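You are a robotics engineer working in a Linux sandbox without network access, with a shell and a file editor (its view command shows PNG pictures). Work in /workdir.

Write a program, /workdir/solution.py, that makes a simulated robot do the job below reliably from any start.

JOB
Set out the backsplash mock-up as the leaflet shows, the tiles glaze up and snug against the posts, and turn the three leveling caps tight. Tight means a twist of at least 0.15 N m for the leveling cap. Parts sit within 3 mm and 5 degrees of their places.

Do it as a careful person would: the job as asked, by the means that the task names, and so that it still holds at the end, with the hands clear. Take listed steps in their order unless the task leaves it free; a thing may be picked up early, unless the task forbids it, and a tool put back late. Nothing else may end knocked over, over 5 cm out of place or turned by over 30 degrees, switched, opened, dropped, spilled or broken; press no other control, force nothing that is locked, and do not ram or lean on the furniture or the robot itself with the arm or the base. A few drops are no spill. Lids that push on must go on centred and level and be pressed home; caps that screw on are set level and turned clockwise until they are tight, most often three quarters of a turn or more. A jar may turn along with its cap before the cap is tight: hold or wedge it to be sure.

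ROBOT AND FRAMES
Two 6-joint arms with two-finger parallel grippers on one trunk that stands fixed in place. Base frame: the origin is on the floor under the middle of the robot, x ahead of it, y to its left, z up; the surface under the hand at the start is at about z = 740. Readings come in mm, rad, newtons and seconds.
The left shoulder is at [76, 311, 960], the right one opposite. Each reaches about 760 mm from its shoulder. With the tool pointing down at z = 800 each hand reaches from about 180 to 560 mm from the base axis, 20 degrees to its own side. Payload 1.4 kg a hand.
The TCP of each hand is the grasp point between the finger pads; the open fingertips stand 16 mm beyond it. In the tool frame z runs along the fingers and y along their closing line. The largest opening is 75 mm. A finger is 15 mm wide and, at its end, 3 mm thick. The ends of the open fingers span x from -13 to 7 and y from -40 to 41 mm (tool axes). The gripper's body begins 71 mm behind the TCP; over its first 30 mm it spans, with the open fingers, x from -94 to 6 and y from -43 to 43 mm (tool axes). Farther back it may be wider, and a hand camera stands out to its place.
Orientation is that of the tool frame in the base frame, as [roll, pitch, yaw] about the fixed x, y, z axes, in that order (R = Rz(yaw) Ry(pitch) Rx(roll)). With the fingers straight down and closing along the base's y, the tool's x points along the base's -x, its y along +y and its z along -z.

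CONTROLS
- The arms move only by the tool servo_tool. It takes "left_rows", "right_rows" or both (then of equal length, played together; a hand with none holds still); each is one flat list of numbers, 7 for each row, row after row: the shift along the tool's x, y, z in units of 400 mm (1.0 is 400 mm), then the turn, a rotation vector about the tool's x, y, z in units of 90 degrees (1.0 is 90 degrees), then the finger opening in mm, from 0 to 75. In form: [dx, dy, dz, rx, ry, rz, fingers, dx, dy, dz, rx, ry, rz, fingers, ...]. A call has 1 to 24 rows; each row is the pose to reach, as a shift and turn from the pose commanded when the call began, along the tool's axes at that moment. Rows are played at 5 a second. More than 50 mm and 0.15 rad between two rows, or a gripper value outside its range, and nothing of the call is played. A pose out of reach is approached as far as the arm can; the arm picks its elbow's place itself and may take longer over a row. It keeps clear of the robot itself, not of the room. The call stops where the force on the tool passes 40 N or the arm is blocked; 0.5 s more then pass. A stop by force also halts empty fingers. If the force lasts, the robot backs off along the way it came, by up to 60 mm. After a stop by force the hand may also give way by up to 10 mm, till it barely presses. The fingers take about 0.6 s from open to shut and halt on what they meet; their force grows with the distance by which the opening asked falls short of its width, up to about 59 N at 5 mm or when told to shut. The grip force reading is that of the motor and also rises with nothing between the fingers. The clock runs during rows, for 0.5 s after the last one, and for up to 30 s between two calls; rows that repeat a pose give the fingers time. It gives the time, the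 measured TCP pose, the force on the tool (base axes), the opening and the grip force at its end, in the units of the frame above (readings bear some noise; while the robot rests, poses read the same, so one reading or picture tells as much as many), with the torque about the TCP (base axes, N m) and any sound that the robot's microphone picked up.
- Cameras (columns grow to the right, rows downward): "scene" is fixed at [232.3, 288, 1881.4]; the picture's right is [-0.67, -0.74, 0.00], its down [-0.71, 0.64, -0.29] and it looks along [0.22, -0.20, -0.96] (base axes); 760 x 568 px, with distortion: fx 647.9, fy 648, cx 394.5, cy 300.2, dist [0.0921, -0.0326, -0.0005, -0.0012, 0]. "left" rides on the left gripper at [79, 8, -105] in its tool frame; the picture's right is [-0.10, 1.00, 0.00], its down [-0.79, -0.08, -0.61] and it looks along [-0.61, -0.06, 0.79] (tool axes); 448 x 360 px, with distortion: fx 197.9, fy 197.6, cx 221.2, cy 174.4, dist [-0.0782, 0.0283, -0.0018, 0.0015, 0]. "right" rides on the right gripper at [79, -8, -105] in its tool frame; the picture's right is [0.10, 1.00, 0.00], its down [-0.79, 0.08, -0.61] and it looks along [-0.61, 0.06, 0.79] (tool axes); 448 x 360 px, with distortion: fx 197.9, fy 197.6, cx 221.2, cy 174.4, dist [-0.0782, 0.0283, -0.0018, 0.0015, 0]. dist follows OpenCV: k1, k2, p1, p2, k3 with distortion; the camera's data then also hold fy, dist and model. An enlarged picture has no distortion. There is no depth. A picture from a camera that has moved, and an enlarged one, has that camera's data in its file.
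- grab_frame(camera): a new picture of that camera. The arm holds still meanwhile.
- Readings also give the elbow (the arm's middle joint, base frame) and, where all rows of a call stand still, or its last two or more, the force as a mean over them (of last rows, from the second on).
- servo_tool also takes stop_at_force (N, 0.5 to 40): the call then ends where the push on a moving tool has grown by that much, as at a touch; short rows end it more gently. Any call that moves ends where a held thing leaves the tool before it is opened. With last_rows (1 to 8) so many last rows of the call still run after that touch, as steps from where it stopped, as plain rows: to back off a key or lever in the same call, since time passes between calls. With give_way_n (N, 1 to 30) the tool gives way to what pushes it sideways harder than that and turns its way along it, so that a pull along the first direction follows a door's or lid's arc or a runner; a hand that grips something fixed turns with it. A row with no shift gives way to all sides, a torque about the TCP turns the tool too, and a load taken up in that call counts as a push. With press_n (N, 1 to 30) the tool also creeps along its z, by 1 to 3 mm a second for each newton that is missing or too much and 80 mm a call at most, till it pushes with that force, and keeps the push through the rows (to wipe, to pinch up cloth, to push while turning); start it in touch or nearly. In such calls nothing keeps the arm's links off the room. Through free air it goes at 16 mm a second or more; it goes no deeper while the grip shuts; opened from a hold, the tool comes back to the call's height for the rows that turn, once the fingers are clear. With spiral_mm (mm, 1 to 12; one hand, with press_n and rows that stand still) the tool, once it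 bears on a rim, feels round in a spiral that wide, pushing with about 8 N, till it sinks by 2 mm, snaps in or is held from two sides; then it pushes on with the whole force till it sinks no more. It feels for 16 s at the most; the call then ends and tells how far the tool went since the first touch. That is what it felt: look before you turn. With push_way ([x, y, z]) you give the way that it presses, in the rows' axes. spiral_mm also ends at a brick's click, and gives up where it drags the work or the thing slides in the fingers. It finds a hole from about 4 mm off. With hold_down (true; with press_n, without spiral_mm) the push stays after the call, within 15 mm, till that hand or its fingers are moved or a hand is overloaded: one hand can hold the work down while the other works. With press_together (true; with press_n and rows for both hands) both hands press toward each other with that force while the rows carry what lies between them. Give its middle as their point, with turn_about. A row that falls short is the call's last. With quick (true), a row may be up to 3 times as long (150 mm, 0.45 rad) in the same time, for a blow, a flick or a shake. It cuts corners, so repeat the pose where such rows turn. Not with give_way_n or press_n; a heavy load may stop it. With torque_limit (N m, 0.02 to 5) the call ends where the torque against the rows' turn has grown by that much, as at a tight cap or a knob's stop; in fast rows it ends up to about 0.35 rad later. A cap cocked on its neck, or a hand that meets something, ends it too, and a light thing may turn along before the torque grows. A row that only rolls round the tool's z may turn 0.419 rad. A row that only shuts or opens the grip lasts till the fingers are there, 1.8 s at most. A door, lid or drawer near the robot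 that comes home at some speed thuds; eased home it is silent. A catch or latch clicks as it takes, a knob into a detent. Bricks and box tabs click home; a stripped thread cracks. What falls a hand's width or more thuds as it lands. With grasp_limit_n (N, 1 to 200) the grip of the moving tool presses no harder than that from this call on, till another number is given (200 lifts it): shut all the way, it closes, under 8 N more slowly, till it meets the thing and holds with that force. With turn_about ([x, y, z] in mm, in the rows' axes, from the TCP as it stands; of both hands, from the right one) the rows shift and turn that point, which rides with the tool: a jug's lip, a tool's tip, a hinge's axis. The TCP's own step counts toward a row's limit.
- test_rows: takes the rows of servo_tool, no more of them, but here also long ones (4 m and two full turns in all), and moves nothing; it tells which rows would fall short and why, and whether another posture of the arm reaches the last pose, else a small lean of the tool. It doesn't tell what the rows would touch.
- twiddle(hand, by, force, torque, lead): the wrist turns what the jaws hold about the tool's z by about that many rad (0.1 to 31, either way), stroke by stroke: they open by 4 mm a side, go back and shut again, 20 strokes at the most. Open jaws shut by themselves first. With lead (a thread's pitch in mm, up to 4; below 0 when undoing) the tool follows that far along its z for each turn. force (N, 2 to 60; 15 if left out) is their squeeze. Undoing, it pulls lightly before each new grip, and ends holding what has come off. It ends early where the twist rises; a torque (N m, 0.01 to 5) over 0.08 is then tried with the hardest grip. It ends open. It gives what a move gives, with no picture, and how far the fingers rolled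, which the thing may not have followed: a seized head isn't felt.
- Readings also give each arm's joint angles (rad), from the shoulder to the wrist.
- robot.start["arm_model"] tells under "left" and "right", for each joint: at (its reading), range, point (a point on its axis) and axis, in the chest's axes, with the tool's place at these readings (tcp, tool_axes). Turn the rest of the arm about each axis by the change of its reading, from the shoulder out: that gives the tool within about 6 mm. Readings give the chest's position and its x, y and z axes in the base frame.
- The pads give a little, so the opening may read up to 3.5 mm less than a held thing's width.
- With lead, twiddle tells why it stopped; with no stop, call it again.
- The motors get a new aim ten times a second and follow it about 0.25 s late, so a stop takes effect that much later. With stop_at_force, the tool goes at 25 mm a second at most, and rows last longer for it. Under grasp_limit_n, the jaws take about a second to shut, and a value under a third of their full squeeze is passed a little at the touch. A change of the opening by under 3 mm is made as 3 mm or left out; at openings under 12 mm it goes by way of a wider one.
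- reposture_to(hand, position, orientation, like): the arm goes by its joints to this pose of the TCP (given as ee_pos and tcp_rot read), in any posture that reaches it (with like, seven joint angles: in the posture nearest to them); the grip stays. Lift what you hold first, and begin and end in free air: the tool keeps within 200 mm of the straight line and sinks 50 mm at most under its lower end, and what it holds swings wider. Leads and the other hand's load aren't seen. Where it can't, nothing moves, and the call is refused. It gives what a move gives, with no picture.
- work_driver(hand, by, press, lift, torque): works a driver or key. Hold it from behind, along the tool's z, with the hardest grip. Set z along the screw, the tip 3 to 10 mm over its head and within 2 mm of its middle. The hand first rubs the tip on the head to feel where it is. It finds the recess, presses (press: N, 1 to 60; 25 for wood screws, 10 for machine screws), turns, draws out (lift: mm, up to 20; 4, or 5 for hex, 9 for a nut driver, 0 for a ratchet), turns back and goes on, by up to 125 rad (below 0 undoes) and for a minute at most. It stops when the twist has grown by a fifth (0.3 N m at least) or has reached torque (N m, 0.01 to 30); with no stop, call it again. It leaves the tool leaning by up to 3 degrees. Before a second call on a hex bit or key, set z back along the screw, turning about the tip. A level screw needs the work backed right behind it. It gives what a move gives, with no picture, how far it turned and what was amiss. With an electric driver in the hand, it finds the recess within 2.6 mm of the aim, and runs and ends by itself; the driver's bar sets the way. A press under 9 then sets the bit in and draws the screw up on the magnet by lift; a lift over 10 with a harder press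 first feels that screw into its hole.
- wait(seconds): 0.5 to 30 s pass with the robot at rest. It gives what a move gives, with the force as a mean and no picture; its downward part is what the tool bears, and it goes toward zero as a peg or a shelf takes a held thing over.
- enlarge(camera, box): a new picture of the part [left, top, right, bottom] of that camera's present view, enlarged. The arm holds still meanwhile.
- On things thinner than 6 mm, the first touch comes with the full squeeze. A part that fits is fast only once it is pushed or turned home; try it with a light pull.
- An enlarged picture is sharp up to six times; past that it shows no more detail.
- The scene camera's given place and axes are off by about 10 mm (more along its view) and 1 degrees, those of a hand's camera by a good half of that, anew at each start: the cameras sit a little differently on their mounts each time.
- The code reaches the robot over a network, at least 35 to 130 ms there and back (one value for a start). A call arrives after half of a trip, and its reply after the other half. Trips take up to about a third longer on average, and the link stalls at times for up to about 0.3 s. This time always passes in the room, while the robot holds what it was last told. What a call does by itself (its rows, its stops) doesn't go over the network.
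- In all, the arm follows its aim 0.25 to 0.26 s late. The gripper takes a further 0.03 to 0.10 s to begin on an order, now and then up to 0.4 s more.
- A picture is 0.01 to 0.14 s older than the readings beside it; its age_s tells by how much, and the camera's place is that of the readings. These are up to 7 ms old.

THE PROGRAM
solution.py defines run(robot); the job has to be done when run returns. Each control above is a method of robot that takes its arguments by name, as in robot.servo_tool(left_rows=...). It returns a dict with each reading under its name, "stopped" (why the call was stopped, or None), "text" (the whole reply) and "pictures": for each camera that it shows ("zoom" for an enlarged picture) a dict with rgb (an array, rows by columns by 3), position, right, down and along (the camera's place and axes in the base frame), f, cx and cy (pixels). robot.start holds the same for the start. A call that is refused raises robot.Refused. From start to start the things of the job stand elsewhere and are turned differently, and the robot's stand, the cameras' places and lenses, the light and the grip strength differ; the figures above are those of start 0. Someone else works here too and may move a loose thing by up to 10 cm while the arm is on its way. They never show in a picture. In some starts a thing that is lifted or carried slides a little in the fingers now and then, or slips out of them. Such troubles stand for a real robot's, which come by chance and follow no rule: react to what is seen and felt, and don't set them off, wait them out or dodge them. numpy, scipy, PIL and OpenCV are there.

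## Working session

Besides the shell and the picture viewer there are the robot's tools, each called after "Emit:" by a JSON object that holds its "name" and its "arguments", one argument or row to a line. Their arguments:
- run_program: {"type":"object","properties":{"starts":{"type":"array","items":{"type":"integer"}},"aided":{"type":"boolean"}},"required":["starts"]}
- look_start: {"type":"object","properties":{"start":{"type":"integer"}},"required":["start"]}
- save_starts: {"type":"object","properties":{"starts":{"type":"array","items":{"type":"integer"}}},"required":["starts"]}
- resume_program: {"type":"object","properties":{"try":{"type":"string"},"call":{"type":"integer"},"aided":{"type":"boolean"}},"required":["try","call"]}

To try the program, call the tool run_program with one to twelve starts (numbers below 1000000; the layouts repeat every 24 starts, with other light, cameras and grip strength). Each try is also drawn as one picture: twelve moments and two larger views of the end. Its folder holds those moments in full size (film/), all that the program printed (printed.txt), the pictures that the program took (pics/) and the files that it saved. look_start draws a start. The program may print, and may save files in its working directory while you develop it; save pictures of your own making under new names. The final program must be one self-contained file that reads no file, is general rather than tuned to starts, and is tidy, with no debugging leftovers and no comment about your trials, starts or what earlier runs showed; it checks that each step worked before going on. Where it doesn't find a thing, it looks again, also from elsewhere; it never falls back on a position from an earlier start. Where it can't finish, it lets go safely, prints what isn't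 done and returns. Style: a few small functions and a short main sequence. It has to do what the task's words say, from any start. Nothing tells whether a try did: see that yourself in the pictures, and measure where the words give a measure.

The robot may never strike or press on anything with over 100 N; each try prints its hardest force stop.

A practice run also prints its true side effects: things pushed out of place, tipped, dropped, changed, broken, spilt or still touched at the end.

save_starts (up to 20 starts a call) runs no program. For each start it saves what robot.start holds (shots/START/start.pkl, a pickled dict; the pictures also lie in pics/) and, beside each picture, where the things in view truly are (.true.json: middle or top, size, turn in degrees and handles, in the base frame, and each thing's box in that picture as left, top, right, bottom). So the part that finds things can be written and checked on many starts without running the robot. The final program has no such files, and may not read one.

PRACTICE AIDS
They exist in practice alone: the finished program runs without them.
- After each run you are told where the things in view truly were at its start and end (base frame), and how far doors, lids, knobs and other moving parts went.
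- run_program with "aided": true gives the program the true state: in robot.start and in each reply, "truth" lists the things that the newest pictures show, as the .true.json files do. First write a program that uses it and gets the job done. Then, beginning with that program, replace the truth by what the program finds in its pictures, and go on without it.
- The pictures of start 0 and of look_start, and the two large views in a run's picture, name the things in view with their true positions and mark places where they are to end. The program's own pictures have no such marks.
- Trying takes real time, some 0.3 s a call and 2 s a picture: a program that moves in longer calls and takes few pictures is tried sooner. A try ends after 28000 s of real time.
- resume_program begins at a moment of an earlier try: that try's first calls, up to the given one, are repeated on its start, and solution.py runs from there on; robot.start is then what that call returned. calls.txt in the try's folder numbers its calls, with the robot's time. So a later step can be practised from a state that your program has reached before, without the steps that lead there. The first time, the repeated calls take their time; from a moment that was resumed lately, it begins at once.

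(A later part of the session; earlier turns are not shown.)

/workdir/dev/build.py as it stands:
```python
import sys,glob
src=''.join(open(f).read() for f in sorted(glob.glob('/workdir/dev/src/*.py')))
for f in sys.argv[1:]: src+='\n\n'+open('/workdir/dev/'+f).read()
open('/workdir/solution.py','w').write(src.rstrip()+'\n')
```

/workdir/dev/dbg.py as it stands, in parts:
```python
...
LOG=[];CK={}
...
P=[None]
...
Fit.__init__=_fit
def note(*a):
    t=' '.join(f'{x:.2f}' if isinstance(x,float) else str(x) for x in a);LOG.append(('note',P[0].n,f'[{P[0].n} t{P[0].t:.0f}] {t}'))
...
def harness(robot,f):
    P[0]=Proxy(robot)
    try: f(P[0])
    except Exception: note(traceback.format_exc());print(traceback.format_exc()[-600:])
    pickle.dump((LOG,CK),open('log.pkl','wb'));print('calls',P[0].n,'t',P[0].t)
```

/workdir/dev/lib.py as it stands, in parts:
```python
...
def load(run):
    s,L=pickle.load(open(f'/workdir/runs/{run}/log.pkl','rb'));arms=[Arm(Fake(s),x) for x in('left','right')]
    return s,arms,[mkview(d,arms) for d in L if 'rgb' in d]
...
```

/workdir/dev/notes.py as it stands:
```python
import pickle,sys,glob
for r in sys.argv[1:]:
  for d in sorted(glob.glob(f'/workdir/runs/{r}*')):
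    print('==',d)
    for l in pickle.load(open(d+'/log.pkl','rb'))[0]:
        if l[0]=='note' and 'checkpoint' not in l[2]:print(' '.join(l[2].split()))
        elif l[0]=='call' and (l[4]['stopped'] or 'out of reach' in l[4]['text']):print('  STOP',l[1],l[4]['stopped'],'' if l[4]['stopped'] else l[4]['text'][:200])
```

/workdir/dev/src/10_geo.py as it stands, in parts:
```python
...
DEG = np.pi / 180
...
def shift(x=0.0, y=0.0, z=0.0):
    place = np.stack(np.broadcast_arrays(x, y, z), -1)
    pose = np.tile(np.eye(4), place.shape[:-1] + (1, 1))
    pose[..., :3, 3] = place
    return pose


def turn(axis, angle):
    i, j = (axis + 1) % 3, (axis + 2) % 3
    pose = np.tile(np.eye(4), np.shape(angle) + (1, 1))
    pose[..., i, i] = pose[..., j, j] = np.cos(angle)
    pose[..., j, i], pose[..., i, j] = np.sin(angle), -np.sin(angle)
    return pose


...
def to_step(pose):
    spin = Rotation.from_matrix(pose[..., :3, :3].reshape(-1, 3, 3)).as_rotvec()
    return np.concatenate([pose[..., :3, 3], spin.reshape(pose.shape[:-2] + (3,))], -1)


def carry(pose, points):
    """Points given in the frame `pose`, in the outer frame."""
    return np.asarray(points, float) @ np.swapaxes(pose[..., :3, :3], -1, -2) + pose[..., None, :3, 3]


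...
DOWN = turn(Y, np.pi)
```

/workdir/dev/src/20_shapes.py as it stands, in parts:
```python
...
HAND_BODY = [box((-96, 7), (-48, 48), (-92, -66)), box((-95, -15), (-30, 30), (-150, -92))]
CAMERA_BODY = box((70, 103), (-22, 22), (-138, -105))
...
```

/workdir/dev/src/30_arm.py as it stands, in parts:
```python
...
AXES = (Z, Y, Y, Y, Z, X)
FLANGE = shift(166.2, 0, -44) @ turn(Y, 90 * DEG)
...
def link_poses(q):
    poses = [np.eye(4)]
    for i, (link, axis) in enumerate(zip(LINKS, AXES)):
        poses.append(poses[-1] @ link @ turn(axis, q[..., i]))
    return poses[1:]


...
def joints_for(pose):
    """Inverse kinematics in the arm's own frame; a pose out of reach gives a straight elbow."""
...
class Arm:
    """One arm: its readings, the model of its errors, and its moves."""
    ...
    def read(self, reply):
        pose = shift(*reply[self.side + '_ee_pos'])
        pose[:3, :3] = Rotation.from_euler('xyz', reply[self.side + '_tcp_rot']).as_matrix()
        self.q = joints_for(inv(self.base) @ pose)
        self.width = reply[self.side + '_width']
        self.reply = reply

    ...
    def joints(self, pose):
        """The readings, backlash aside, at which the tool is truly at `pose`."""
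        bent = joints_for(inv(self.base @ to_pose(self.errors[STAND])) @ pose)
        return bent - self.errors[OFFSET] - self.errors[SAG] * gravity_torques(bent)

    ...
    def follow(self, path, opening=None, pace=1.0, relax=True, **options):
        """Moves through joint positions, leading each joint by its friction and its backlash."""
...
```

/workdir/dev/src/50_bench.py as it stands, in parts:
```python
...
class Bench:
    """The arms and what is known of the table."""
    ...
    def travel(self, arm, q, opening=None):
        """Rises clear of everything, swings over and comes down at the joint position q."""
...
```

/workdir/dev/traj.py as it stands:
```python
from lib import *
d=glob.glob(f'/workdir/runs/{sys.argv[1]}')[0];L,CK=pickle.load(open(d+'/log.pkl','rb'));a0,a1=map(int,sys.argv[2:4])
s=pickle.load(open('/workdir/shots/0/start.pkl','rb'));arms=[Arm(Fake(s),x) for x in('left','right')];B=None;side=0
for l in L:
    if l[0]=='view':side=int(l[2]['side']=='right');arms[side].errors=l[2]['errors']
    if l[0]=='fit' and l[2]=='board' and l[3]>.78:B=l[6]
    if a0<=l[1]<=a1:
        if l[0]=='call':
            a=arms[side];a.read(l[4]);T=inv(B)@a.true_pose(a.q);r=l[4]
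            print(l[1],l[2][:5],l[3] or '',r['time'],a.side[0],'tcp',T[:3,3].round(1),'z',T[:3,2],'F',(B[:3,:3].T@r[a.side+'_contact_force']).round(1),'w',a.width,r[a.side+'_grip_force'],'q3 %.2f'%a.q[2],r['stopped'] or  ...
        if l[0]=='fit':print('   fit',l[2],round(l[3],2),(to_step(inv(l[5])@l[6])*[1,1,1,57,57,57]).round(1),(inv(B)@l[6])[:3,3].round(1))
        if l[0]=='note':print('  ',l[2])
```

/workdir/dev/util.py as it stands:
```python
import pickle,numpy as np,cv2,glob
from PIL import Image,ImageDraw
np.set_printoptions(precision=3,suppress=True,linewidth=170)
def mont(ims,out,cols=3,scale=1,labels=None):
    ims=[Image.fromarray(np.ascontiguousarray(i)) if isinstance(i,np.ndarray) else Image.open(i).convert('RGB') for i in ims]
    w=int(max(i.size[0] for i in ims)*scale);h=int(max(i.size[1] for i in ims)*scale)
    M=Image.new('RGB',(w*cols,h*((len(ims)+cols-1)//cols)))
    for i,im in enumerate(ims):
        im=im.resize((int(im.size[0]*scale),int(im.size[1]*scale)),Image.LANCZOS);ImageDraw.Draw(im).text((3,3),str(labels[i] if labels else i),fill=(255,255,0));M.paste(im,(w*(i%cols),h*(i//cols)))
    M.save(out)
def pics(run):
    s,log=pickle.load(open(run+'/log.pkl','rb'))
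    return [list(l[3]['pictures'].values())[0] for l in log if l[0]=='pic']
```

```bash
cd /workdir/dev; python3 notes.py 013 | grep -v Traceback | cut -c1-330; python3 traj.py 013_start9 66 115 | cut -c1-200
```

```text
== /workdir/runs/013_start1
[66 t120] ['board', 'leaflet', 'teal tile', 'teal tile', 'teal tile', 'teal tile', 'cream tile', 'half tile', 'half tile', 'trim', 'spacer', 'spacer', 'cap', 'cap', 'cap', 'block']
[68 t128] close teal tile True [653. 208.6 740.5 0.2 -0.1 101.1] vs exp [-1.8 -1.4 0.5]
[70 t131] close teal tile True [661.3 447.9 743.8 0.4 -0.5 8.5] vs exp [ 0. -1.9 -0.3]
[72 t134] close teal tile True [425. 254.7 740.5 0.3 -0.3 93.2] vs exp [ 0.7 0.2 -0.3]
[74 t137] close teal tile True [343.9 398. 741.5 0.3 -0.4 84.6] vs exp [-0.5 0.5 -0.2]
[74 t137] drag teal tile 5.66 left [ 6.8 99.8 0. ] [ -0.3 3.6 27.3 141.1 51.6 -30.7]
[83 t156] close teal tile False [659.8 308.3 740.6 0.4 0.4 101.2] vs exp [0. 0. 0.]
[83 t156] drag teal tile 9.97 left [15. 13.2 0. ] [ 0.9 5. 26.7 114.1 95. -42.1]
== /workdir/runs/013_start3
  STOP 65 None time: 119.9
left_ee_pos: [280.7, -199.4, 850.1]
left_tcp_rot: [2.512, -0.024, 1.192]
left_contact_force: [1.3, -7.4, 0.9]
left_ft_torque: [-0.01, 0.06, 0.04]
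left_width: 75.0
left_grip_force: 0.1
left
== /workdir/runs/013_start7
[69 t126] ['board', 'leaflet', 'teal tile', 'teal tile', 'teal tile', 'teal tile', 'cream tile', 'half tile', 'half tile', 'trim', 'spacer', 'spacer', 'cap', 'cap', 'cap', 'block']
[71 t134] close teal tile True [646.2 215.6 741.4 -0.2 -0.6 85.2] vs exp [ 1.6 -4.2 0.4]
[73 t136] close teal tile False [578.6 364.7 740. 0. 0. 93.3] vs exp [ 0. -0. 0.]
[75 t139] close teal tile True [458.4 321. 740.5 -0. -0.1 123.4] vs exp [-0.7 -0.2 0.5]
[77 t142] close teal tile True [307.3 111.2 739.5 -1. 0.2 12.7] vs exp [-0.1 1.7 0.2]
[77 t142] drag teal tile 2.27 left [-98.4 -17.7 0. ] [ 0.3 3.3 27.1 111.1 104.9 -34.8]
[86 t162] close teal tile False [547.8 197.9 740.8 -0.2 -0.7 85.3] vs exp [0. 0. 0.]
[88 t165] close teal tile False [578.6 364.7 740. 0. 0. 93.3] vs exp [ 0. -0. 0.]
[88 t165] plan the teal tile at (-52, 27) on the board 0.42 right False
  STOP 91 None time: 176.9
left_ee_pos: [201.6, 479.3, 1027.2]
left_tcp_rot: [-3.138, 0.244, -2.241]
left_contact_force: [0.7, -1.5, 0.1]
left_ft_torque: [-0.03, 0.0, 0.05]
left_width: 74.8
left_grip_force: 0.0
left
== /workdir/runs/013_start9
[64 t118] ['board', 'leaflet', 'teal tile', 'teal tile', 'teal tile', 'teal tile', 'cream tile', 'half tile', 'half tile', 'trim', 'spacer', 'spacer', 'cap', 'cap', 'cap', 'block']
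[66 t125] close teal tile True [741.9 308.5 739.9 0. -0.1 149.2] vs exp [-1.2 -2.2 0.2]
[68 t128] close teal tile True [624.6 492.9 739.9 -0.1 -0.4 101.5] vs exp [-0.2 -2.3 0.2]
[70 t132] close teal tile True [372.9 160.2 740. -0. -0.1 51.7] vs exp [-0.5 1.5 -0.2]
[72 t135] close teal tile True [307.7 342.7 741.2 0.4 -0.9 144.4] vs exp [2.2 2. 0.4]
[72 t135] drag teal tile 2.16 left [-71.6 -35.7 0. ] [ -0.4 3.3 27.1 99.7 113.4 -31.2]
[81 t154] close teal tile False [553. 457.2 740. -0.3 -0.6 101.5] vs exp [ 0. 0. -0.]
[81 t154] plan the teal tile at (-52, 27) on the board 2.53 left False
[89 t167] held w 48.80 [-2.3 -0.1 0.9 0.2 -0.1 -0.4]
[102 t194] left at [ 1.8 0.2 5. -0.2]
[105 t198] SEEN the teal tile at (-52, 27) on the board [-0.7 0.8 0.1 1.1]
[107 t202] close teal tile False [553. 457.2 740. -0.3 -0.6 101.5] vs exp [ 0. 0. -0.]
[107 t202] plan the teal tile at (52, 27) on the board 3.86 left False
  STOP 110 None time: 207.9
left_ee_pos: [285.8, 350.0, 770.6]
left_tcp_rot: [-3.116, 0.54, 2.559]
left_contact_force: [0.9, -1.3, 3.1]
left_ft_torque: [-0.04, 0.12, 0.03]
left_width: 69.0
left_grip_force: 0.0
left_j
  STOP 111 None time: 208.7
left_ee_pos: [285.8, 350.0, 770.6]
left_tcp_rot: [-3.116, 0.54, 2.559]
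left_contact_force: [0.6, -0.5, 1.7]
left_ft_torque: [0.0, 0.06, 0.02]
left_width: 69.0
left_grip_force: 0.0
left_joi
  STOP 112 None time: 209.4
left_ee_pos: [285.8, 350.0, 770.6]
left_tcp_rot: [-3.116, 0.54, 2.559]
left_contact_force: [0.7, -1.1, 2.1]
left_ft_torque: [-0.03, 0.06, 0.04]
left_width: 69.0
left_grip_force: 0.0
left_j
   fit teal tile 0.97 [-1.2 -2.2 -0.1 -0.  -0.   0.2] [-306.8  185.2  -24.6]
   [66 t125] close teal tile True [741.9 308.5 739.9   0.   -0.1 149.2] vs exp [-1.2 -2.2  0.2]
67 servo  127.7 l tcp [-474.1   28.7   61.7] z [-0.18  0.44 -0.88] F [-0.4  0.1 -1.5] w 74.9 0.0 q3 -0.60 
   fit teal tile 0.97 [-0.2 -2.3 -0.1 -0.3 -0.2  0.2] [-483.8   57.   -25.3]
   [68 t128] close teal tile True [624.6 492.9 739.9  -0.1  -0.4 101.5] vs exp [-0.2 -2.3  0.2]
69 servo  131.9 l tcp [-130.3 -159.6   65.2] z [ 0. -0. -1.] F [-0.3 -1.  -0.4] w 74.9 0.0 q3 0.04 
   fit teal tile 0.98 [-0.5  1.5  0.  -0.1 -0.1 -0.2] [-136.6 -174.4  -25.2]
   [70 t132] close teal tile True [372.9 160.2 740.   -0.   -0.1  51.7] vs exp [-0.5  1.5 -0.2]
71 servo  134.8 l tcp [-318.9 -232.4   63.3] z [ 0.  0. -1.] F [ 0.8 -0.2 -0.1] w 74.9 0.1 q3 0.52 
   fit teal tile 0.96 [ 2.2  2.   1.2 -0.5 -0.5  0.4] [-314.9 -250.3  -24.7]
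   [72 t135] close teal tile True [307.7 342.7 741.2   0.4  -0.9 144.4] vs exp [2.2 2.  0.4]
   [72 t135] drag teal tile 2.16 left [-71.6 -35.7   0. ] [ -0.4   3.3  27.1  99.7 113.4 -31.2]
73 servo  140.3 l tcp [-483.9   54.2   47.7] z [-0.22  0.53 -0.82] F [ 0.4 -1.2  0.3] w 0.0 34.1 q3 -0.55 
   fit teal tile 0.97 [ 0.4  0.1  0.  -0.3  0.   0. ] [-484.2   56.8  -25.3]
75 servo  142.7 l tcp [-482.8   52.2    8.8] z [-0.22  0.53 -0.82] F [ 1.7 -4.6 -0.5] w 0.0 34.0 q3 -0.48 
76 servo  144.1 l tcp [-483.6   55.5   10.3] z [-0.22  0.55 -0.81] F [-0.6  3.4 -0.7] w 0.0 34.4 q3 -0.48 
77 servo  146.0 l tcp [-483.2   55.1    1.6] z [-0.22  0.54 -0.81] F [ 0.5 -1.9  1.1] w 0.0 34.7 q3 -0.47 
78 servo  149.8 l tcp [-441.7  -19.1   -8.8] z [-0.21  0.53 -0.82] F [ 1.8 -5.   0.6] w 0.0 34.0 q3 0.11 
79 servo  151.7 l tcp [-442.4  -16.8   24.5] z [-0.22  0.53 -0.82] F [ 0.3 -0.7 -0.3] w 0.0 34.0 q3 0.08 
80 servo  153.9 l tcp [-439.5  -22.9   65.1] z [-0.1   0.26 -0.96] F [ 1.4 -4.4 -1.2] w 74.6 0.2 q3 -0.54 
   fit teal tile 0.08 [-0.5 -8.4  0.5 -0.   0.   0.6] [-445.6   -4.1  -24.9]
   [81 t154] close teal tile False [553.  457.2 740.   -0.3  -0.6 101.5] vs exp [ 0.  0. -0.]
   [81 t154] plan the teal tile at (-52, 27) on the board 2.53 left False
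82 servo  159.3 l tcp [-130.4 -179.6   37.5] z [-0.46  0.33 -0.82] F [-1.1 -1.1  0.5] w 68.6 0.0 q3 0.48 
   fit teal tile 0.96 [-0.9 -1.1  0.7 -0.1  0.1 -0.3] [-135.3 -173.9  -24.5]
84 servo  161.3 l tcp [-130.8 -178.9    8.9] z [-0.47  0.32 -0.82] F [ 2.4  2.4 -1.1] w 68.6 0.1 q3 0.50 
85 servo  162.8 l tcp [-129.  -178.5   -7.2] z [-0.47  0.33 -0.82] F [-0.5  0.8 -1.1] w 68.6 0.1 q3 0.51 
86 servo  164.2 l tcp [-130.5 -179.4   -6.7] z [-0.47  0.33 -0.82] F [-0.2 -0.   0.3] w 68.6 0.1 q3 0.51 
87 servo  165.6 l tcp [-131.1 -178.6   -6.4] z [-0.47  0.33 -0.82] F [-1.5 -2.1 -0.3] w 48.8 52.6 q3 0.51 
88 servo  167.4 l tcp [-131.5 -179.7   18.9] z [-0.47  0.33 -0.82] F [-2.8 -3.  -0.1] w 48.8 52.6 q3 0.50 
   fit teal tile 0.78 [ 2.6 -0.2 -1.  -0.1  0.   0.4] [-138.5 -174.5   -0.3]
   [89 t167] held w 48.80 [-2.3 -0.1  0.9  0.2 -0.1 -0.4]
90 servo  172.9 l tcp [-84.7 -43.1  86.5] z [ 0.3   0.12 -0.95] F [0.8 0.5 0.1] w 48.8 53.0 q3 -0.47 
91 servo  176.0 l tcp [-70.6  31.4  38.9] z [ 0.57  0.09 -0.82] F [-0.9 -5.3 -2.2] w 48.8 53.2 q3 -0.66 
   fit teal tile 0.84 [-1.8  0.   0.   0.1 -0.2  0. ] [-63.7  33.8  20.2]
   fit board 0.9 [-0.6  0.6 -0.2  0.2 -0.1  0. ] [ 0. -0.  0.]
93 servo  177.7 l tcp [-68.5  34.9  31.8] z [ 0.57  0.11 -0.81] F [ 0.1 -3.6 -0.4] w 48.8 52.3 q3 -0.62 
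94 servo  179.1 l tcp [-68.3  32.8  23. ] z [ 0.57  0.1  -0.81] F [-1.7 -7.6 -0.8] w 48.8 52.9 q3 -0.61 
95 servo  180.4 l tcp [-68.5  32.8  23.1] z [ 0.57  0.1  -0.81] F [-0.2  1.3 -0.8] w 48.8 52.8 q3 -0.61 
96 servo  181.8 l tcp [-67.9  32.7  23.6] z [ 0.58  0.1  -0.81] F [ 1.   8.6 -1. ] w 48.8 52.9 q3 -0.61 
97 servo  183.0 l tcp [-66.4  32.2  22.9] z [ 0.58  0.1  -0.81] F [1.7 5.6 0.4] w 48.8 53.1 q3 -0.60 
98 servo  188.4 l tcp [-59.8  24.   24. ] z [ 0.58  0.16 -0.8 ] F [ 1.4  6.6 -1.1] w 48.8 52.8 q3 -0.41 
99 servo  189.6 l tcp [-59.   23.4  23.8] z [ 0.58  0.16 -0.8 ] F [-0.4 -1.2 -1.8] w 48.8 53.2 q3 -0.41 
100 servo  190.9 l tcp [-59.4  23.8  23.9] z [ 0.58  0.16 -0.8 ] F [-0.1 -1.  -1.4] w 48.8 53.4 q3 -0.41 
101 servo  191.7 l tcp [-59.5  23.8  24.1] z [ 0.58  0.16 -0.8 ] F [ 0.7 -0.4  0.2] w 60.1 0.0 q3 -0.41 
102 servo  193.6 l tcp [-59.2  23.9  54. ] z [ 0.58  0.16 -0.8 ] F [-1.2 -5.2 -0.3] w 60.1 0.1 q3 -0.44 
   [102 t194] left at [ 1.8  0.2  5.  -0.2]
103 servo  197.6 l tcp [-50.3  22.5  75.9] z [ 0.18  0.44 -0.88] F [ 1.3  3.3 -1.7] w 74.9 0.0 q3 -0.53 
   fit board 0.94 [ 0.4 -0.7 -0.4 -0.3  0.2 -0.1] [ 0. -0.  0.]
   fit teal tile 0.94 [-2.5  0.7  0.1  0.  -0.   1.3] [-52.7  27.6   0.1]
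   [105 t198] SEEN the teal tile at (-52, 27) on the board [-0.7  0.8  0.1  1.1]
   [105 t198] checkpoint 0
106 servo  201.9 l tcp [-439.6  -21.1   68.4] z [-0.09  0.26 -0.96] F [-0.   0.7  0. ] w 74.9 0.0 q3 -0.55 
   fit teal tile 0.02 [ 0.1 -8.3  0.5 -0.   0.   0.4] [-445.3   -4.5  -24.1]
   [107 t202] close teal tile False [553.  457.2 740.   -0.3  -0.6 101.5] vs exp [ 0.  0. -0.]
   [107 t202] plan the teal tile at (52, 27) on the board 3.86 left False
108 servo  206.3 l tcp [-317.7 -252.7   43.1] z [ 0.3   0.49 -0.82] F [ 0.3 -1.1  2.1] w 69.0 0.1 q3 1.11 
   fit teal tile 0.94 [-0.7 -0.9  0.   0.3  0.  -0.1] [-314.6 -249.5  -23.1]
110 servo  207.9 l tcp [-316.8 -256.4   13. ] z [ 0.31  0.48 -0.82] F [1.2 1.  3.1] w 69.0 0.0 q3 1.14 
111 servo  208.7 l tcp [-316.8 -256.4   13. ] z [ 0.31  0.48 -0.82] F [0.5 0.6 1.7] w 69.0 0.0 q3 1.14 
112 servo  209.4 l tcp [-316.8 -256.4   13. ] z [ 0.31  0.48 -0.82] F [1.1 0.8 2.1] w 69.0 0.0 q3 1.14 
113 servo  210.6 l tcp [-316.7 -256.8   12.5] z [ 0.31  0.48 -0.82] F [ 0.3 -0.3  2.1] w 0.0 41.2 q3 1.15 
114 servo  212.3 l tcp [-317.6 -256.2   36.7] z [ 0.3   0.48 -0.82] F [-0.1 -0.5  1.3] w 0.0 40.8 q3 1.11 
   fit teal tile 0.06 [ 0.2 -0.  -0.2  0.  -0.1  0. ] [-313.8 -250.2    0.7]
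   fit teal tile 0.19 [ 0.3  3.9 -2.3  0.6  2.5 -0. ] [-310.6 -252.4   -1.4]
   [115 t212] Traceback (most recent call last):
  File "solution.py", line 1184, in harness
    try: f(P[0])
         ~^^^^^^
  File "solution.py", line 1206, in job
    arm=fetch(b,slot);t=arm.held;lay_tile(b,arm,slot);note('left at',offset_of(b,t));note('SEEN',slot,inspect(b,t))
  File "solution.py", line 1200, in fetch
    pick(b,p);note('held w',p.arm.width,st(p.arm.grasp@p.grasp))
    ~~~~^^^^^
  File "solution.py", line 1047, in pick
    raise Trouble('the %s is not in the fingers' % thing.kind)
<run_path>.Trouble: the teal tile is not in the fingers
```

```bash
cd /workdir/dev; python3 - <<'E'
import pickle
for r,n in(('013_start3',65),('013_start7',91),('013_start9',110)):
    for l in pickle.load(open(f'/workdir/runs/{r}/log.pkl','rb'))[0]:
        if l[0]=='call' and l[1]==n:print(r,l[4]['left_joint angles'],l[4]['right_joint angles'],l[4]['right_ee_pos'],'\n',l[4]['text'].split('chest axes')[1][60:])
E
tail -c 700 ../runs/013_start9/calls.txt; ls ../runs/013_start9
```

```text
013_start3 [1.353, 1.018, 0.0, 0.977, 0.775, 2.094, -0.705] [-0.895, -0.209, 0.0, 1.81, 1.293, 1.573, 0.005] [202.5, -478.2, 1027.2] 
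 
013_start7 [-0.904, -0.204, 0.0, 1.805, 1.297, 1.567, -0.003] [1.127, 0.731, 0.0, 1.524, 0.489, 1.96, 0.799] [300.5, 127.1, 815.5] 
 
013_start9 [-0.4, 0.122, 0.0, 2.714, 0.007, 1.114, -0.92] [-0.899, -0.201, 0.0, 1.796, 1.306, 1.569, 0.002] [202.3, -478.4, 1028.7] 
 

84 161.3 s servo_tool
85 162.8 s servo_tool
86 164.2 s servo_tool
87 165.6 s servo_tool
88 167.4 s servo_tool
89 167.4 s enlarge
90 172.9 s servo_tool
91 176.0 s servo_tool
92 176.1 s enlarge
93 177.7 s servo_tool
94 179.1 s servo_tool
95 180.4 s servo_tool
96 181.8 s servo_tool
97 183.0 s servo_tool
98 188.4 s servo_tool
99 189.6 s servo_tool
100 190.9 s servo_tool
101 191.7 s servo_tool
102 193.6 s servo_tool
103 197.6 s servo_tool
104 197.7 s enlarge
105 197.8 s enlarge
106 201.9 s servo_tool
107 201.9 s enlarge
108 206.3 s servo_tool
109 206.4 s enlarge
110 207.9 s servo_tool
111 208.7 s servo_tool
112 209.4 s servo_tool
113 210.6 s servo_tool
114 212.3 s servo_tool
115 212.4 s enlarge
calls.txt
film
film.png
log.pkl
pics
printed.txt
solution.py
```

```bash
cd /workdir/dev; python3 - <<'E'
import pickle
for r,n in(('013_start3',65),('013_start7',91),('013_start9',110)):
    for l in pickle.load(open(f'/workdir/runs/{r}/log.pkl','rb'))[0]:
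        if l[0]=='call' and l[1]==n:print(r,[x for x in l[4]['text'].split('\n') if not x.startswith(('left_','right_','chest','time'))])
E
python3 - <<'E'
import pickle,json
s=pickle.load(open('/workdir/shots/0/start.pkl','rb'));print(json.dumps(s['arm_model']['left'])[:1200])
E
cat log.py | head -30; ls -la ../runs/00[2-8]*/log.pkl
```

```text
013_start3 ["left hand out of reach, approached as far as the arm can: row 12 (row 12: the arm would meet the robot's body; short by 5.0 mm and 0.07 rad)", "left joints allow a turn about the tool's z of: [0.0, -2.793]"]
013_start7 ["right hand out of reach, approached as far as the arm can: row 4 (row 4: the arm would meet the robot's body; short by 9.0 mm and 0.017 rad)", "right joints allow a turn about the tool's z of: [1.222, -2.967]"]
013_start9 ["left hand out of reach, approached as far as the arm can: row 4 (row 4: the arm would meet the robot's body; short by 4.0 mm and 0.0 rad)", "left joints allow a turn about the tool's z of: [1.047, 0.0]"]
{"at": [-0.60807, 0.08796, 0.0, 1.69437, 1.35263, 1.58563, -0.60493], "range": [[-2.58309, 3.01942], [-1.53589, 2.05949], [0.0, 0.0], [0.03491, 3.05433], [-1.53589, 1.53589], [0.03491, 3.10669], [-2.05949, 2.05949]], "point": [[60.0, 300.0, -40.9], [76.4, 311.4, 0.0], [76.4, 311.4, 0.0], [95.4, 324.6, 263.0], [302.4, 468.7, 270.2], [335.2, 491.6, 196.5], [302.7, 469.6, 160.9]], "axis": [[0.0, 0.0, -1.0], [-0.5713, 0.8208, 0.0], [0.0, 0.0, 0.0], [-0.5713, 0.8208, 0.0], [-0.5713, 0.8208, 0.0], [0.8207, 0.5713, 0.0068], [0.0029, -0.0161, 0.9999]], "slides": [false, false, false, false, false, false, false], "tcp": [258.3, 471.5, 30.1], "tool_axes": [[-1.0, -0.0033, 0.0029], [-0.0032, 0.9999, 0.0161], [-0.0029, 0.0161, -0.9999]]}
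import pickle
LOG=[]
def snap(arm,tag,point=None,zoom=1):
    v=View(arm,point,zoom);LOG.append(dict(tag=tag,side=arm.side,q=v.q,sense=v.sense,width=v.width,rgb=v.rgb.astype(np.uint8),f=v.f,centre=v.centre,aim=arm.aim,reply={k:x for k,x in arm.reply.items() if k.startswith(arm.side) or k=='time'}));return v
np.set_printoptions(precision=2,suppress=True,linewidth=190)
-rw-r--r-- 1 agent agent 15349467 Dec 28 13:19 ../runs/004_start0/log.pkl
-rw-r--r-- 1 agent agent  8766802 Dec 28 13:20 ../runs/005_start0/log.pkl
-rw-r--r-- 1 agent agent  8766808 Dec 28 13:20 ../runs/005_start10/log.pkl
-rw-r--r-- 1 agent agent  8766809 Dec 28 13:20 ../runs/005_start3/log.pkl
-rw-r--r-- 1 agent agent 45344937 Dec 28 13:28 ../runs/006_start0/log.pkl
-rw-r--r-- 1 agent agent 45337090 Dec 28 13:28 ../runs/006_start25/log.pkl
-rw-r--r-- 1 agent agent  2521090 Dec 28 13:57 ../runs/007_start0/log.pkl
-rw-r--r-- 1 agent agent 24281714 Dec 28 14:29 ../runs/008_start26/log.pkl
```

```bash
cd /workdir/dev; cat > p6.py <<'E'
def job(robot):
    b=Bench(robot);a=b.arms[0];b.travel(b.arms[1],b.arms[1].parked);a.follow([a.joints(shift(380,200,900)@DOWN)]);R=[]
    here=link_poses(a.aim)[-1]@FLANGE
    for y in(-200,-50,100,250,400,550):
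      for z in(752,800,860):
        for lean,roll,spin in((0,0,0),(30,0,0),(0,0,90),(0,0,-90),(10,30,0),(10,-30,0),(-20,0,0)):
            x=np.arange(400,160,-10.);az=np.arctan2(y-300,x-60)
            T=shift(x,y,z)@turn(Z,az)@turn(Y,-lean*DEG)@turn(X,roll*DEG)@turn(Z,spin*DEG)@DOWN
            s=to_step(inv(here)@inv(a.base)@T)/np.repeat([400,np.pi/2],3)
            try:t=robot.test_rows(left_rows=np.column_stack([s,np.full(24,75)]).ravel().tolist())['text']
            except Exception as e:t='ERR'+str(e)
            R.append((y,z,lean,roll,spin,T,t))
    pickle.dump(R,open('probe.pkl','wb'));print(R[0][-1][:600])
def run(robot): harness(robot,job)
E
python3 - <<'E'
p='/workdir/dev/dbg.py';s=open(p).read()
s=s.replace("def note(*a):","""_pl=Arm.play
def _play(s,aims,*a,**k):
    r=_pl(s,aims,*a,**k);LOG.append(('aim',P[0].n,s.side,s.aim,s.q,s.sense));return r
Arm.play=_play
def note(*a):""")
open(p,'w').write(s)
p='/workdir/dev/notes.py';s=open(p).read()
s=s.replace("""l[4]['text'][:200])""","""[x for x in l[4]['text'].split('\\n') if 'out of reach' in x][0][-110:])""").replace("print(' '.join(l[2].split()))","print(' '.join(l[2].split())[-260:])")
open(p,'w').write(s)
E
python3 build.py dbg.py p6.py
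```

```text
(no output)
```

Emit:
{"name": "run_program", "arguments": {
  "starts": [0],
  "aided": true
}}

```text
start 0: the program ran to its end; ended at 22 s after 128 calls; force stops 0; side effects: none; picture: runs/014_start0/film.png
truly, at the start (base frame, mm): tile mock-up board middle [477.0, 31.0, 769.0], turned -95.0 degrees; cream half tile middle [697.0, -362.0, 745.0], turned -111.0 degrees; teal subway tile middle [284.0, 285.0, 745.0], turned -13.0 degrees; teal subway tile middle [610.0, 473.0, 745.0], turned -100.0 degrees; cream half tile middle [477.0, -342.0, 745.0], turned -80.0 degrees; teal subway tile middle [642.0, 271.0, 745.0], turned 9.0 degrees; cream subway tile middle [499.0, 312.0, 745.0], turned -57.0 degrees; teal subway tile middle [496.0, 516.0, 745.0], turned -154.0 degrees; joint spacer middle [687.0, -270.0, 752.0], turned -119.0 degrees; joint spacer middle [308.0, -391.0, 752.0], turned 157.0 degrees; edge trim middle [307.0, -77.0, 745.0], turned -102.0 degrees; leveling cap middle [391.0, -272.0, 757.0], turned 101.0 degrees; leveling cap middle [388.0, -363.0, 757.0], turned 162.0 degrees; leveling cap middle [407.0, -437.0, 757.0], turned -70.0 degrees
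truly, at the end (base frame, mm): tile mock-up board middle [477.0, 31.0, 769.0], turned -95.0 degrees; cream half tile middle [697.0, -362.0, 745.0], turned -111.0 degrees; teal subway tile middle [284.0, 285.0, 745.0], turned -13.0 degrees; teal subway tile middle [610.0, 473.0, 745.0], turned -100.0 degrees; cream half tile middle [477.0, -342.0, 745.0], turned -80.0 degrees; teal subway tile middle [642.0, 271.0, 745.0], turned 9.0 degrees; cream subway tile middle [499.0, 312.0, 745.0], turned -57.0 degrees; teal subway tile middle [496.0, 516.0, 745.0], turned -154.0 degrees; joint spacer middle [687.0, -270.0, 752.0], turned -119.0 degrees; joint spacer middle [308.0, -391.0, 752.0], turned 157.0 degrees; edge trim middle [307.0, -77.0, 745.0], turned -102.0 degrees; leveling cap middle [391.0, -272.0, 757.0], turned 101.0 degrees; leveling cap middle [388.0, -363.0, 757.0], turned 162.0 degrees; leveling cap middle [407.0, -437.0, 757.0], turned -70.0 degrees
left hand would fall short: row 1, 2, 3, 4, 5, 6, 7, 8, 9, 10, 11, 12, 13, 14, 15, 16, 17, 18, 19, 20, 21, 22, 23, 24 (row 1: joint 4 at its end (1 is at the shoulder); short by 155.0 mm and 0.367 rad; no clear posture reaches the last pose from here)
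calls 128 t 6.7
```

```bash
cd /workdir/dev; cat > t20.py <<'E'
from lib import *
import re
R=pickle.load(open('/workdir/runs/014_start0/probe.pkl','rb'));base=shift(60,300,960)
last=None
for y,z,lean,roll,spin,T,t in R:
    m=re.search(r'short: row (\d+)[^(]*\(row \d+: ([^;]*);',t)
    if (y,z)!=last:print(f'\n{y} {z}:',end=' ');last=(y,z)
    if not m:print('ok',end=' | ');continue
    i=int(m[1])-1;q=joints_for(inv(base)@T[i]);L=base@np.array(link_poses(q))
    print(f'{lean},{roll},{spin} x{400-10*i}',('B cam%s w%s'%(carry(T[i],[(86,8,-120)])[0,[0,2]].round().astype(int),L[3,[0,2],3].round().astype(int))) if 'body' in m[2] else m[2][:7],end=' | ')
E
python3 t20.py | sed 's/  */ /g'
```

```text
-200 752: 0,0,0 x400 joint 4 | 30,0,0 x230 B cam[194 813] w[204 982] | 0,0,90 x400 the arm | 0,0,-90 x400 joint 4 | 10,30,0 x400 the arm | 10,-30,0 x400 the arm | -20,0,0 x400 joint 4 | 
-200 800: 0,0,0 x400 joint 4 | 30,0,0 x230 B cam[194 861] w[ 204 1030] | 0,0,90 x400 joint 4 | 0,0,-90 x400 joint 4 | 10,30,0 x400 the arm | 10,-30,0 x400 the arm | -20,0,0 x400 joint 4 | 
-200 860: 0,0,0 x400 joint 4 | 30,0,0 x200 B cam[171 921] w[ 178 1090] | 0,0,90 x400 joint 4 | 0,0,-90 x400 joint 4 | 10,30,0 x400 joint 4 | 10,-30,0 x400 joint 4 | -20,0,0 x400 joint 4 | 
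-50 752: 0,0,0 x220 B cam[192 872] w[238 992] | 30,0,0 x230 B cam[178 813] w[194 982] | 0,0,90 x240 B cam[160 872] w[279 992] | 0,0,-90 x270 B cam[348 872] w[232 992] | 10,30,0 x270 B cam[171 843] w[207 975] | 10,-30,0 x190 B cam[217 835] w[272 975] | -20,0,0 x400 joint 4 | 
-50 800: 0,0,0 x220 B cam[192 920] w[ 238 1040] | 30,0,0 x230 B cam[178 861] w[ 194 1030] | 0,0,90 x180 B cam[ 96 920] w[ 222 1040] | 0,0,-90 x270 B cam[348 920] w[ 232 1040] | 10,30,0 x240 B cam[145 891] w[ 173 1023] | 10,-30,0 x200 B cam[224 883] w[ 282 1023] | -20,0,0 x400 joint 4 | 
-50 860: 0,0,0 x400 joint 4 | 30,0,0 x200 B cam[157 921] w[ 170 1090] | 0,0,90 x180 B cam[ 96 980] w[ 222 1100] | 0,0,-90 x190 B cam[273 980] w[ 149 1100] | 10,30,0 x210 B cam[120 951] w[ 140 1083] | ok | -20,0,0 x400 joint 4 | 
100 752: 0,0,0 x210 B cam[165 872] w[236 992] | 30,0,0 x270 B cam[178 813] w[211 982] | 0,0,90 x230 B cam[159 872] w[264 992] | 0,0,-90 x260 B cam[326 872] w[229 992] | 10,30,0 x290 B cam[177 843] w[248 975] | 10,-30,0 x190 B cam[191 835] w[270 975] | -20,0,0 x200 B cam[184 894] w[271 963] | 
100 800: 0,0,0 x210 B cam[165 920] w[ 236 1040] | 30,0,0 x270 B cam[178 861] w[ 211 1030] | 0,0,90 x200 B cam[125 920] w[ 236 1040] | 0,0,-90 x260 B cam[326 920] w[ 229 1040] | 10,30,0 x230 B cam[123 891] w[ 178 1023] | 10,-30,0 x200 B cam[196 883] w[ 279 1023] | -20,0,0 x200 B cam[184 942] w[ 271 1011] | 
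100 860: 0,0,0 x190 B cam[150 980] w[ 214 1100] | 30,0,0 x190 B cam[123 921] w[ 145 1090] | 0,0,90 x180 B cam[102 980] w[ 218 1100] | 0,0,-90 x190 B cam[266 980] w[ 153 1100] | 10,30,0 x210 B cam[105 951] w[ 155 1083] | ok | -20,0,0 x400 joint 4 | 
250 752: 0,0,0 x240 B cam[159 872] w[282 992] | 30,0,0 x300 B cam[170 813] w[220 982] | 0,0,90 x220 B cam[187 872] w[233 992] | 0,0,-90 x240 B cam[271 872] w[228 992] | 10,30,0 x290 B cam[178 843] w[291 975] | 10,-30,0 x260 B cam[177 835] w[301 975] | -20,0,0 x170 B cam[137 894] w[282 963] | 
250 800: 0,0,0 x200 B cam[122 920] w[ 241 1040] | 30,0,0 x300 B cam[170 861] w[ 220 1030] | 0,0,90 x220 B cam[187 920] w[ 233 1040] | 0,0,-90 x240 B cam[271 920] w[ 228 1040] | 10,30,0 x220 B cam[105 891] w[ 217 1023] | 10,-30,0 x180 B cam[112 883] w[ 239 1023] | -20,0,0 x180 B cam[146 942] w[ 294 1011] | 
250 860: 0,0,0 x210 B cam[131 980] w[ 252 1100] | 30,0,0 x250 B cam[122 921] w[ 171 1090] | 0,0,90 x200 B cam[164 980] w[ 215 1100] | 0,0,-90 x200 B cam[236 980] w[ 185 1100] | 10,30,0 x210 B cam[ 95 951] w[ 206 1083] | 10,-30,0 x170 B cam[105 943] w[ 232 1083] | -20,0,0 x180 B cam[ 146 1002] w[ 294 1071] | 
400 752: 0,0,0 x240 B cam[161 872] w[278 992] | 30,0,0 x300 B cam[173 813] w[224 982] | 0,0,90 x240 B cam[275 872] w[219 992] | 0,0,-90 x210 B cam[169 872] w[234 992] | 10,30,0 x240 B cam[175 843] w[299 975] | 10,-30,0 x290 B cam[170 835] w[274 975] | ok | 
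400 800: 0,0,0 x190 B cam[117 920] w[ 225 1040] | 30,0,0 x300 B cam[173 861] w[ 224 1030] | 0,0,90 x240 B cam[275 920] w[ 219 1040] | 0,0,-90 x210 B cam[169 920] w[ 234 1040] | 10,30,0 x190 B cam[140 891] w[ 261 1023] | 10,-30,0 x200 B cam[ 78 883] w[ 169 1023] | -20,0,0 x190 B cam[154 942] w[ 288 1011] | 
400 860: 0,0,0 x190 B cam[117 980] w[ 225 1100] | 30,0,0 x230 B cam[110 921] w[ 159 1090] | 0,0,90 x200 B cam[243 980] w[ 174 1100] | 0,0,-90 x190 B cam[144 980] w[ 217 1100] | 10,30,0 x190 B cam[140 951] w[ 261 1083] | 10,-30,0 x190 B cam[ 68 943] w[ 157 1083] | -20,0,0 x190 B cam[ 154 1002] w[ 288 1071] | 
550 752: ok | 30,0,0 x250 B cam[162 813] w[200 982] | ok | ok | 10,30,0 x170 B cam[177 843] w[253 975] | ok | -20,0,0 x400 joint 4 | 
550 800: ok | 30,0,0 x250 B cam[162 861] w[ 200 1030] | ok | ok | ok | ok | -20,0,0 x400 joint 4 | 
550 860: ok | ok | ok | ok | ok | ok | -20,0,0 x400 joint 4 | 
```

```bash
cd /workdir/dev; cat > t20.py <<'E'
from lib import *
import re
R=pickle.load(open('/workdir/runs/014_start0/probe.pkl','rb'));base=shift(60,300,960)
K=np.vstack([s.corners for s in HAND_BODY+[CAMERA_BODY]])
bad=[];good=[]
for y,z,lean,roll,spin,T,t in R:
    m=re.search(r'short: row (\d+)[^(]*\(row \d+: ([^;]*);',t)
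    if not m:good+=list(T);continue
    i=int(m[1])-1
    if i==0:continue
    good+=list(T[:i])
    if 'body' in m[2]:bad.append(T[i])
for r in('013_start3','013_start7','013_start9'):
    l=[l for l in pickle.load(open(f'/workdir/runs/{r}/log.pkl','rb'))[0] if l[0]=='call' and 'out of reach' in l[4]['text']][0][4];s='right' if r[-1]=='7' else 'left'
    T=shift(*l[s+'_ee_pos']);T[:3,:3]=Rotation.from_euler('xyz',l[s+'_tcp_rot']).as_matrix()
    if s=='right':M=np.diag([1,-1,1,1]);T=M@T@M
    bad.append(T)
good,bad=np.array(good),np.array(bad);gp,bp=carry(good,K),carry(bad,K)
def clear(p,a,b,d):
    return np.minimum(np.maximum(np.maximum(p[...,0]-a,p[...,2]-b),np.abs(p[...,1])-480),norm(p[...,:2]-(60,300),axis=-1)-d).min(-1)
for a in(160,170,180):
  for b in(890,905,920,940):
    print(a,b,[( int((clear(bp,a,b,d)>0).sum()),int((clear(gp,a,b,d)<0).sum())) for d in(60,80,100)],len(bad),len(good))
c=clear(bp,170,905,80);print(c[-3:])
for T,p in zip(bad[c>0],bp[c>0]):print(T[:3,3],T[:3,2],p[p[:,0].argmin()],(base@link_poses(joints_for(inv(base)@T))[3])[:3,3])
E
python3 t20.py
```

```text
160 890 [(33, 130), (30, 151), (29, 182)] 85 1897
160 905 [(23, 168), (20, 182), (20, 207)] 85 1897
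160 920 [(23, 207), (20, 217), (20, 237)] 85 1897
160 940 [(10, 280), (9, 284), (9, 295)] 85 1897
170 890 [(24, 177), (21, 197), (20, 228)] 85 1897
170 905 [(16, 226), (13, 238), (13, 262)] 85 1897
170 920 [(16, 268), (13, 278), (13, 297)] 85 1897
170 940 [(4, 360), (3, 362), (3, 371)] 85 1897
180 890 [(18, 234), (16, 254), (15, 284)] 85 1897
180 905 [(13, 294), (11, 306), (11, 329)] 85 1897
180 920 [(13, 341), (11, 351), (11, 369)] 85 1897
180 940 [(1, 448), (1, 450), (1, 457)] 85 1897
[-11.12 -24.7  -27.6 ]
[190. -50. 752.] [-0.42 -0.32 -0.85] [174.66 -33.31 830.71] [272.28 -35.08 975.29]
[200. -50. 800.] [-0.41 -0.33 -0.85] [184.25 -33.7  878.71] [ 281.84  -32.97 1023.29]
[180. -50. 860.] [ 0.  0. -1.] [ 75.43 -62.59 998.  ] [ 221.62  -35.73 1100.2 ]
[190. -50. 860.] [-0. -0. -1.] [ 83.29 -38.43 952.  ] [ 148.75  -65.32 1100.2 ]
[190. 100. 860.] [ 0. -0. -1.] [115.42 174.37 998.  ] [ 213.98   63.11 1100.2 ]
[180. 100. 860.] [ 0.  0. -1.] [ 80.36  65.87 998.  ] [ 217.73  122.64 1100.2 ]
[190. 100. 860.] [-0. -0. -1.] [ 83.35  87.93 926.  ] [ 153.11   76.02 1100.2 ]
[200. 250. 860.] [ 0.  0. -1.] [144.64 160.4  998.  ] [ 214.8   291.44 1100.2 ]
[200. 250. 860.] [-0. -0. -1.] [122.51 175.74 952.  ] [ 185.2   208.56 1100.2 ]
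[190. 400. 800.] [-0.27 -0.21 -0.94] [128.33 380.32 933.9 ] [ 287.89  475.3  1010.67]
[200. 400. 860.] [-0.  0. -1.] [105.14 450.22 952.  ] [ 174.43  435.8  1100.2 ]
[190. 400. 860.] [ 0. -0. -1.] [109.76 468.23 998.  ] [ 216.83  365.12 1100.2 ]
[190. 400. 860.] [-0.27 -0.21 -0.94] [128.33 380.32 993.9 ] [ 287.89  475.3  1070.67]
```

```bash
cd /workdir/dev; cat > t21.py <<'E'
from lib import *
def JT(q,F,M):
    L=link_poses(q);p=(L[-1]@FLANGE)[:3,3]
    return np.array([l[:3,a]@(np.cross((p-l[:3,3])/1000,F)+M) for l,a in zip(L,AXES)])
for k in(0,3,4,5,9,10):
    s,L=pickle.load(open(f'/workdir/runs/009_start{k}/log.pkl','rb'))
    for side in('left','right'):
        D=[d for d in L if 'aim' in d and d['side']==side]
        e=np.array([d['aim']-d['q'] for d in D]);t=np.array([JT(d['q'],np.array(d['reply'][side+'_contact_force']),np.array(d['reply'][side+'_ft_torque'])) for d in D])
        kp=[np.polyfit(e[:,j],t[:,j],1) for j in range(6)]
        print(k,side[0],len(D),'kp',np.array(kp)[:,0].round(0),'off',np.array(kp)[:,1],'res',np.array([np.std(t[:,j]-np.polyval(kp[j],e[:,j])) for j in range(6)]),'e',(e.std(0)/DEG))
E
python3 t21.py | sed 's/  */ /g'
```

```text
0 l 35 kp [ -8. 29. -32. 23. -16. -5.] off [-0. -0.03 -0.14 -0.03 0. -0. ] res [0.27 0.45 0.75 0.67 0.08 0.08] e [0.12 0.47 0.77 0.41 0.12 0.2 ]
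0 r 45 kp [ 32. 45. -56. 31. -10. -16.] off [-0.02 0.28 0.27 0.02 -0.01 -0.01] res [0.4 0.55 0.99 0.92 0.11 0.13] e [0.13 0.29 0.67 0.42 0.22 0.21]
3 l 33 kp [ -2. 25. -90. 79. -2. -19.] off [ 0. 0.36 0.28 0.21 -0. 0.03] res [0.38 1.18 1.55 1.46 0.12 0.21] e [0.09 0.38 0.58 0.29 0.23 0.13]
3 r 41 kp [ 14. 56. -119. -100. 2. 10.] off [ 0.07 0.05 -0.08 0.11 0.02 0. ] res [0.31 0.58 1.07 0.78 0.09 0.1 ] e [0.12 0.19 0.21 0.15 0.17 0.16]
4 l 35 kp [-90. 13. -51. 5. -3. 2.] off [-0.11 0.02 -0.06 0.02 -0.03 -0.03] res [0.32 0.63 0.95 0.81 0.12 0.09] e [0.11 0.31 0.45 0.3 0.2 0.14]
4 r 45 kp [ -5. 25. 19. -68. -11. -0.] off [-0.02 -0.01 -0.02 0.03 0. 0. ] res [0.28 0.58 1.07 0.83 0.1 0.09] e [0.15 0.24 0.35 0.26 0.18 0.2 ]
5 l 39 kp [ 29. -0. 21. -57. -10. -4.] off [ 0.09 0.15 0.36 0.18 -0.02 -0.04] res [0.33 0.56 1.04 0.94 0.11 0.14] e [0.09 0.24 0.38 0.23 0.14 0.1 ]
5 r 47 kp [ 6. 4. -60. 13. -8. -11.] off [ 0.06 0.24 0.02 0.07 -0. -0.01] res [0.23 0.6 0.96 0.85 0.09 0.13] e [0.11 0.29 0.38 0.31 0.15 0.16]
9 l 33 kp [-83. 1. -11. 4. -23. -4.] off [-0.06 0.15 0.13 0.05 0.02 -0.01] res [0.3 0.72 1.21 1.05 0.09 0.14] e [0.09 0.67 0.95 0.59 0.15 0.19]
9 r 43 kp [ -2. 63. -75. 52. -6. -10.] off [ 0.04 0.33 -0.02 -0.01 0.01 0.01] res [0.35 0.56 1.15 1.01 0.11 0.11] e [0.08 0.35 0.39 0.26 0.17 0.18]
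10 l 39 kp [-61. 10. -47. -41. -4. 8.] off [-0.08 0.1 -0.09 0. -0.01 -0. ] res [0.25 0.82 1.26 1.1 0.09 0.11] e [0.1 0.31 0.43 0.27 0.18 0.16]
10 r 43 kp [ 18. 11. -42. -16. -0. -7.] off [ 0.09 0.15 0.04 -0.02 0.03 0.01] res [0.3 0.4 0.81 0.7 0.1 0.08] e [0.11 0.22 0.33 0.2 0.23 0.15]
```

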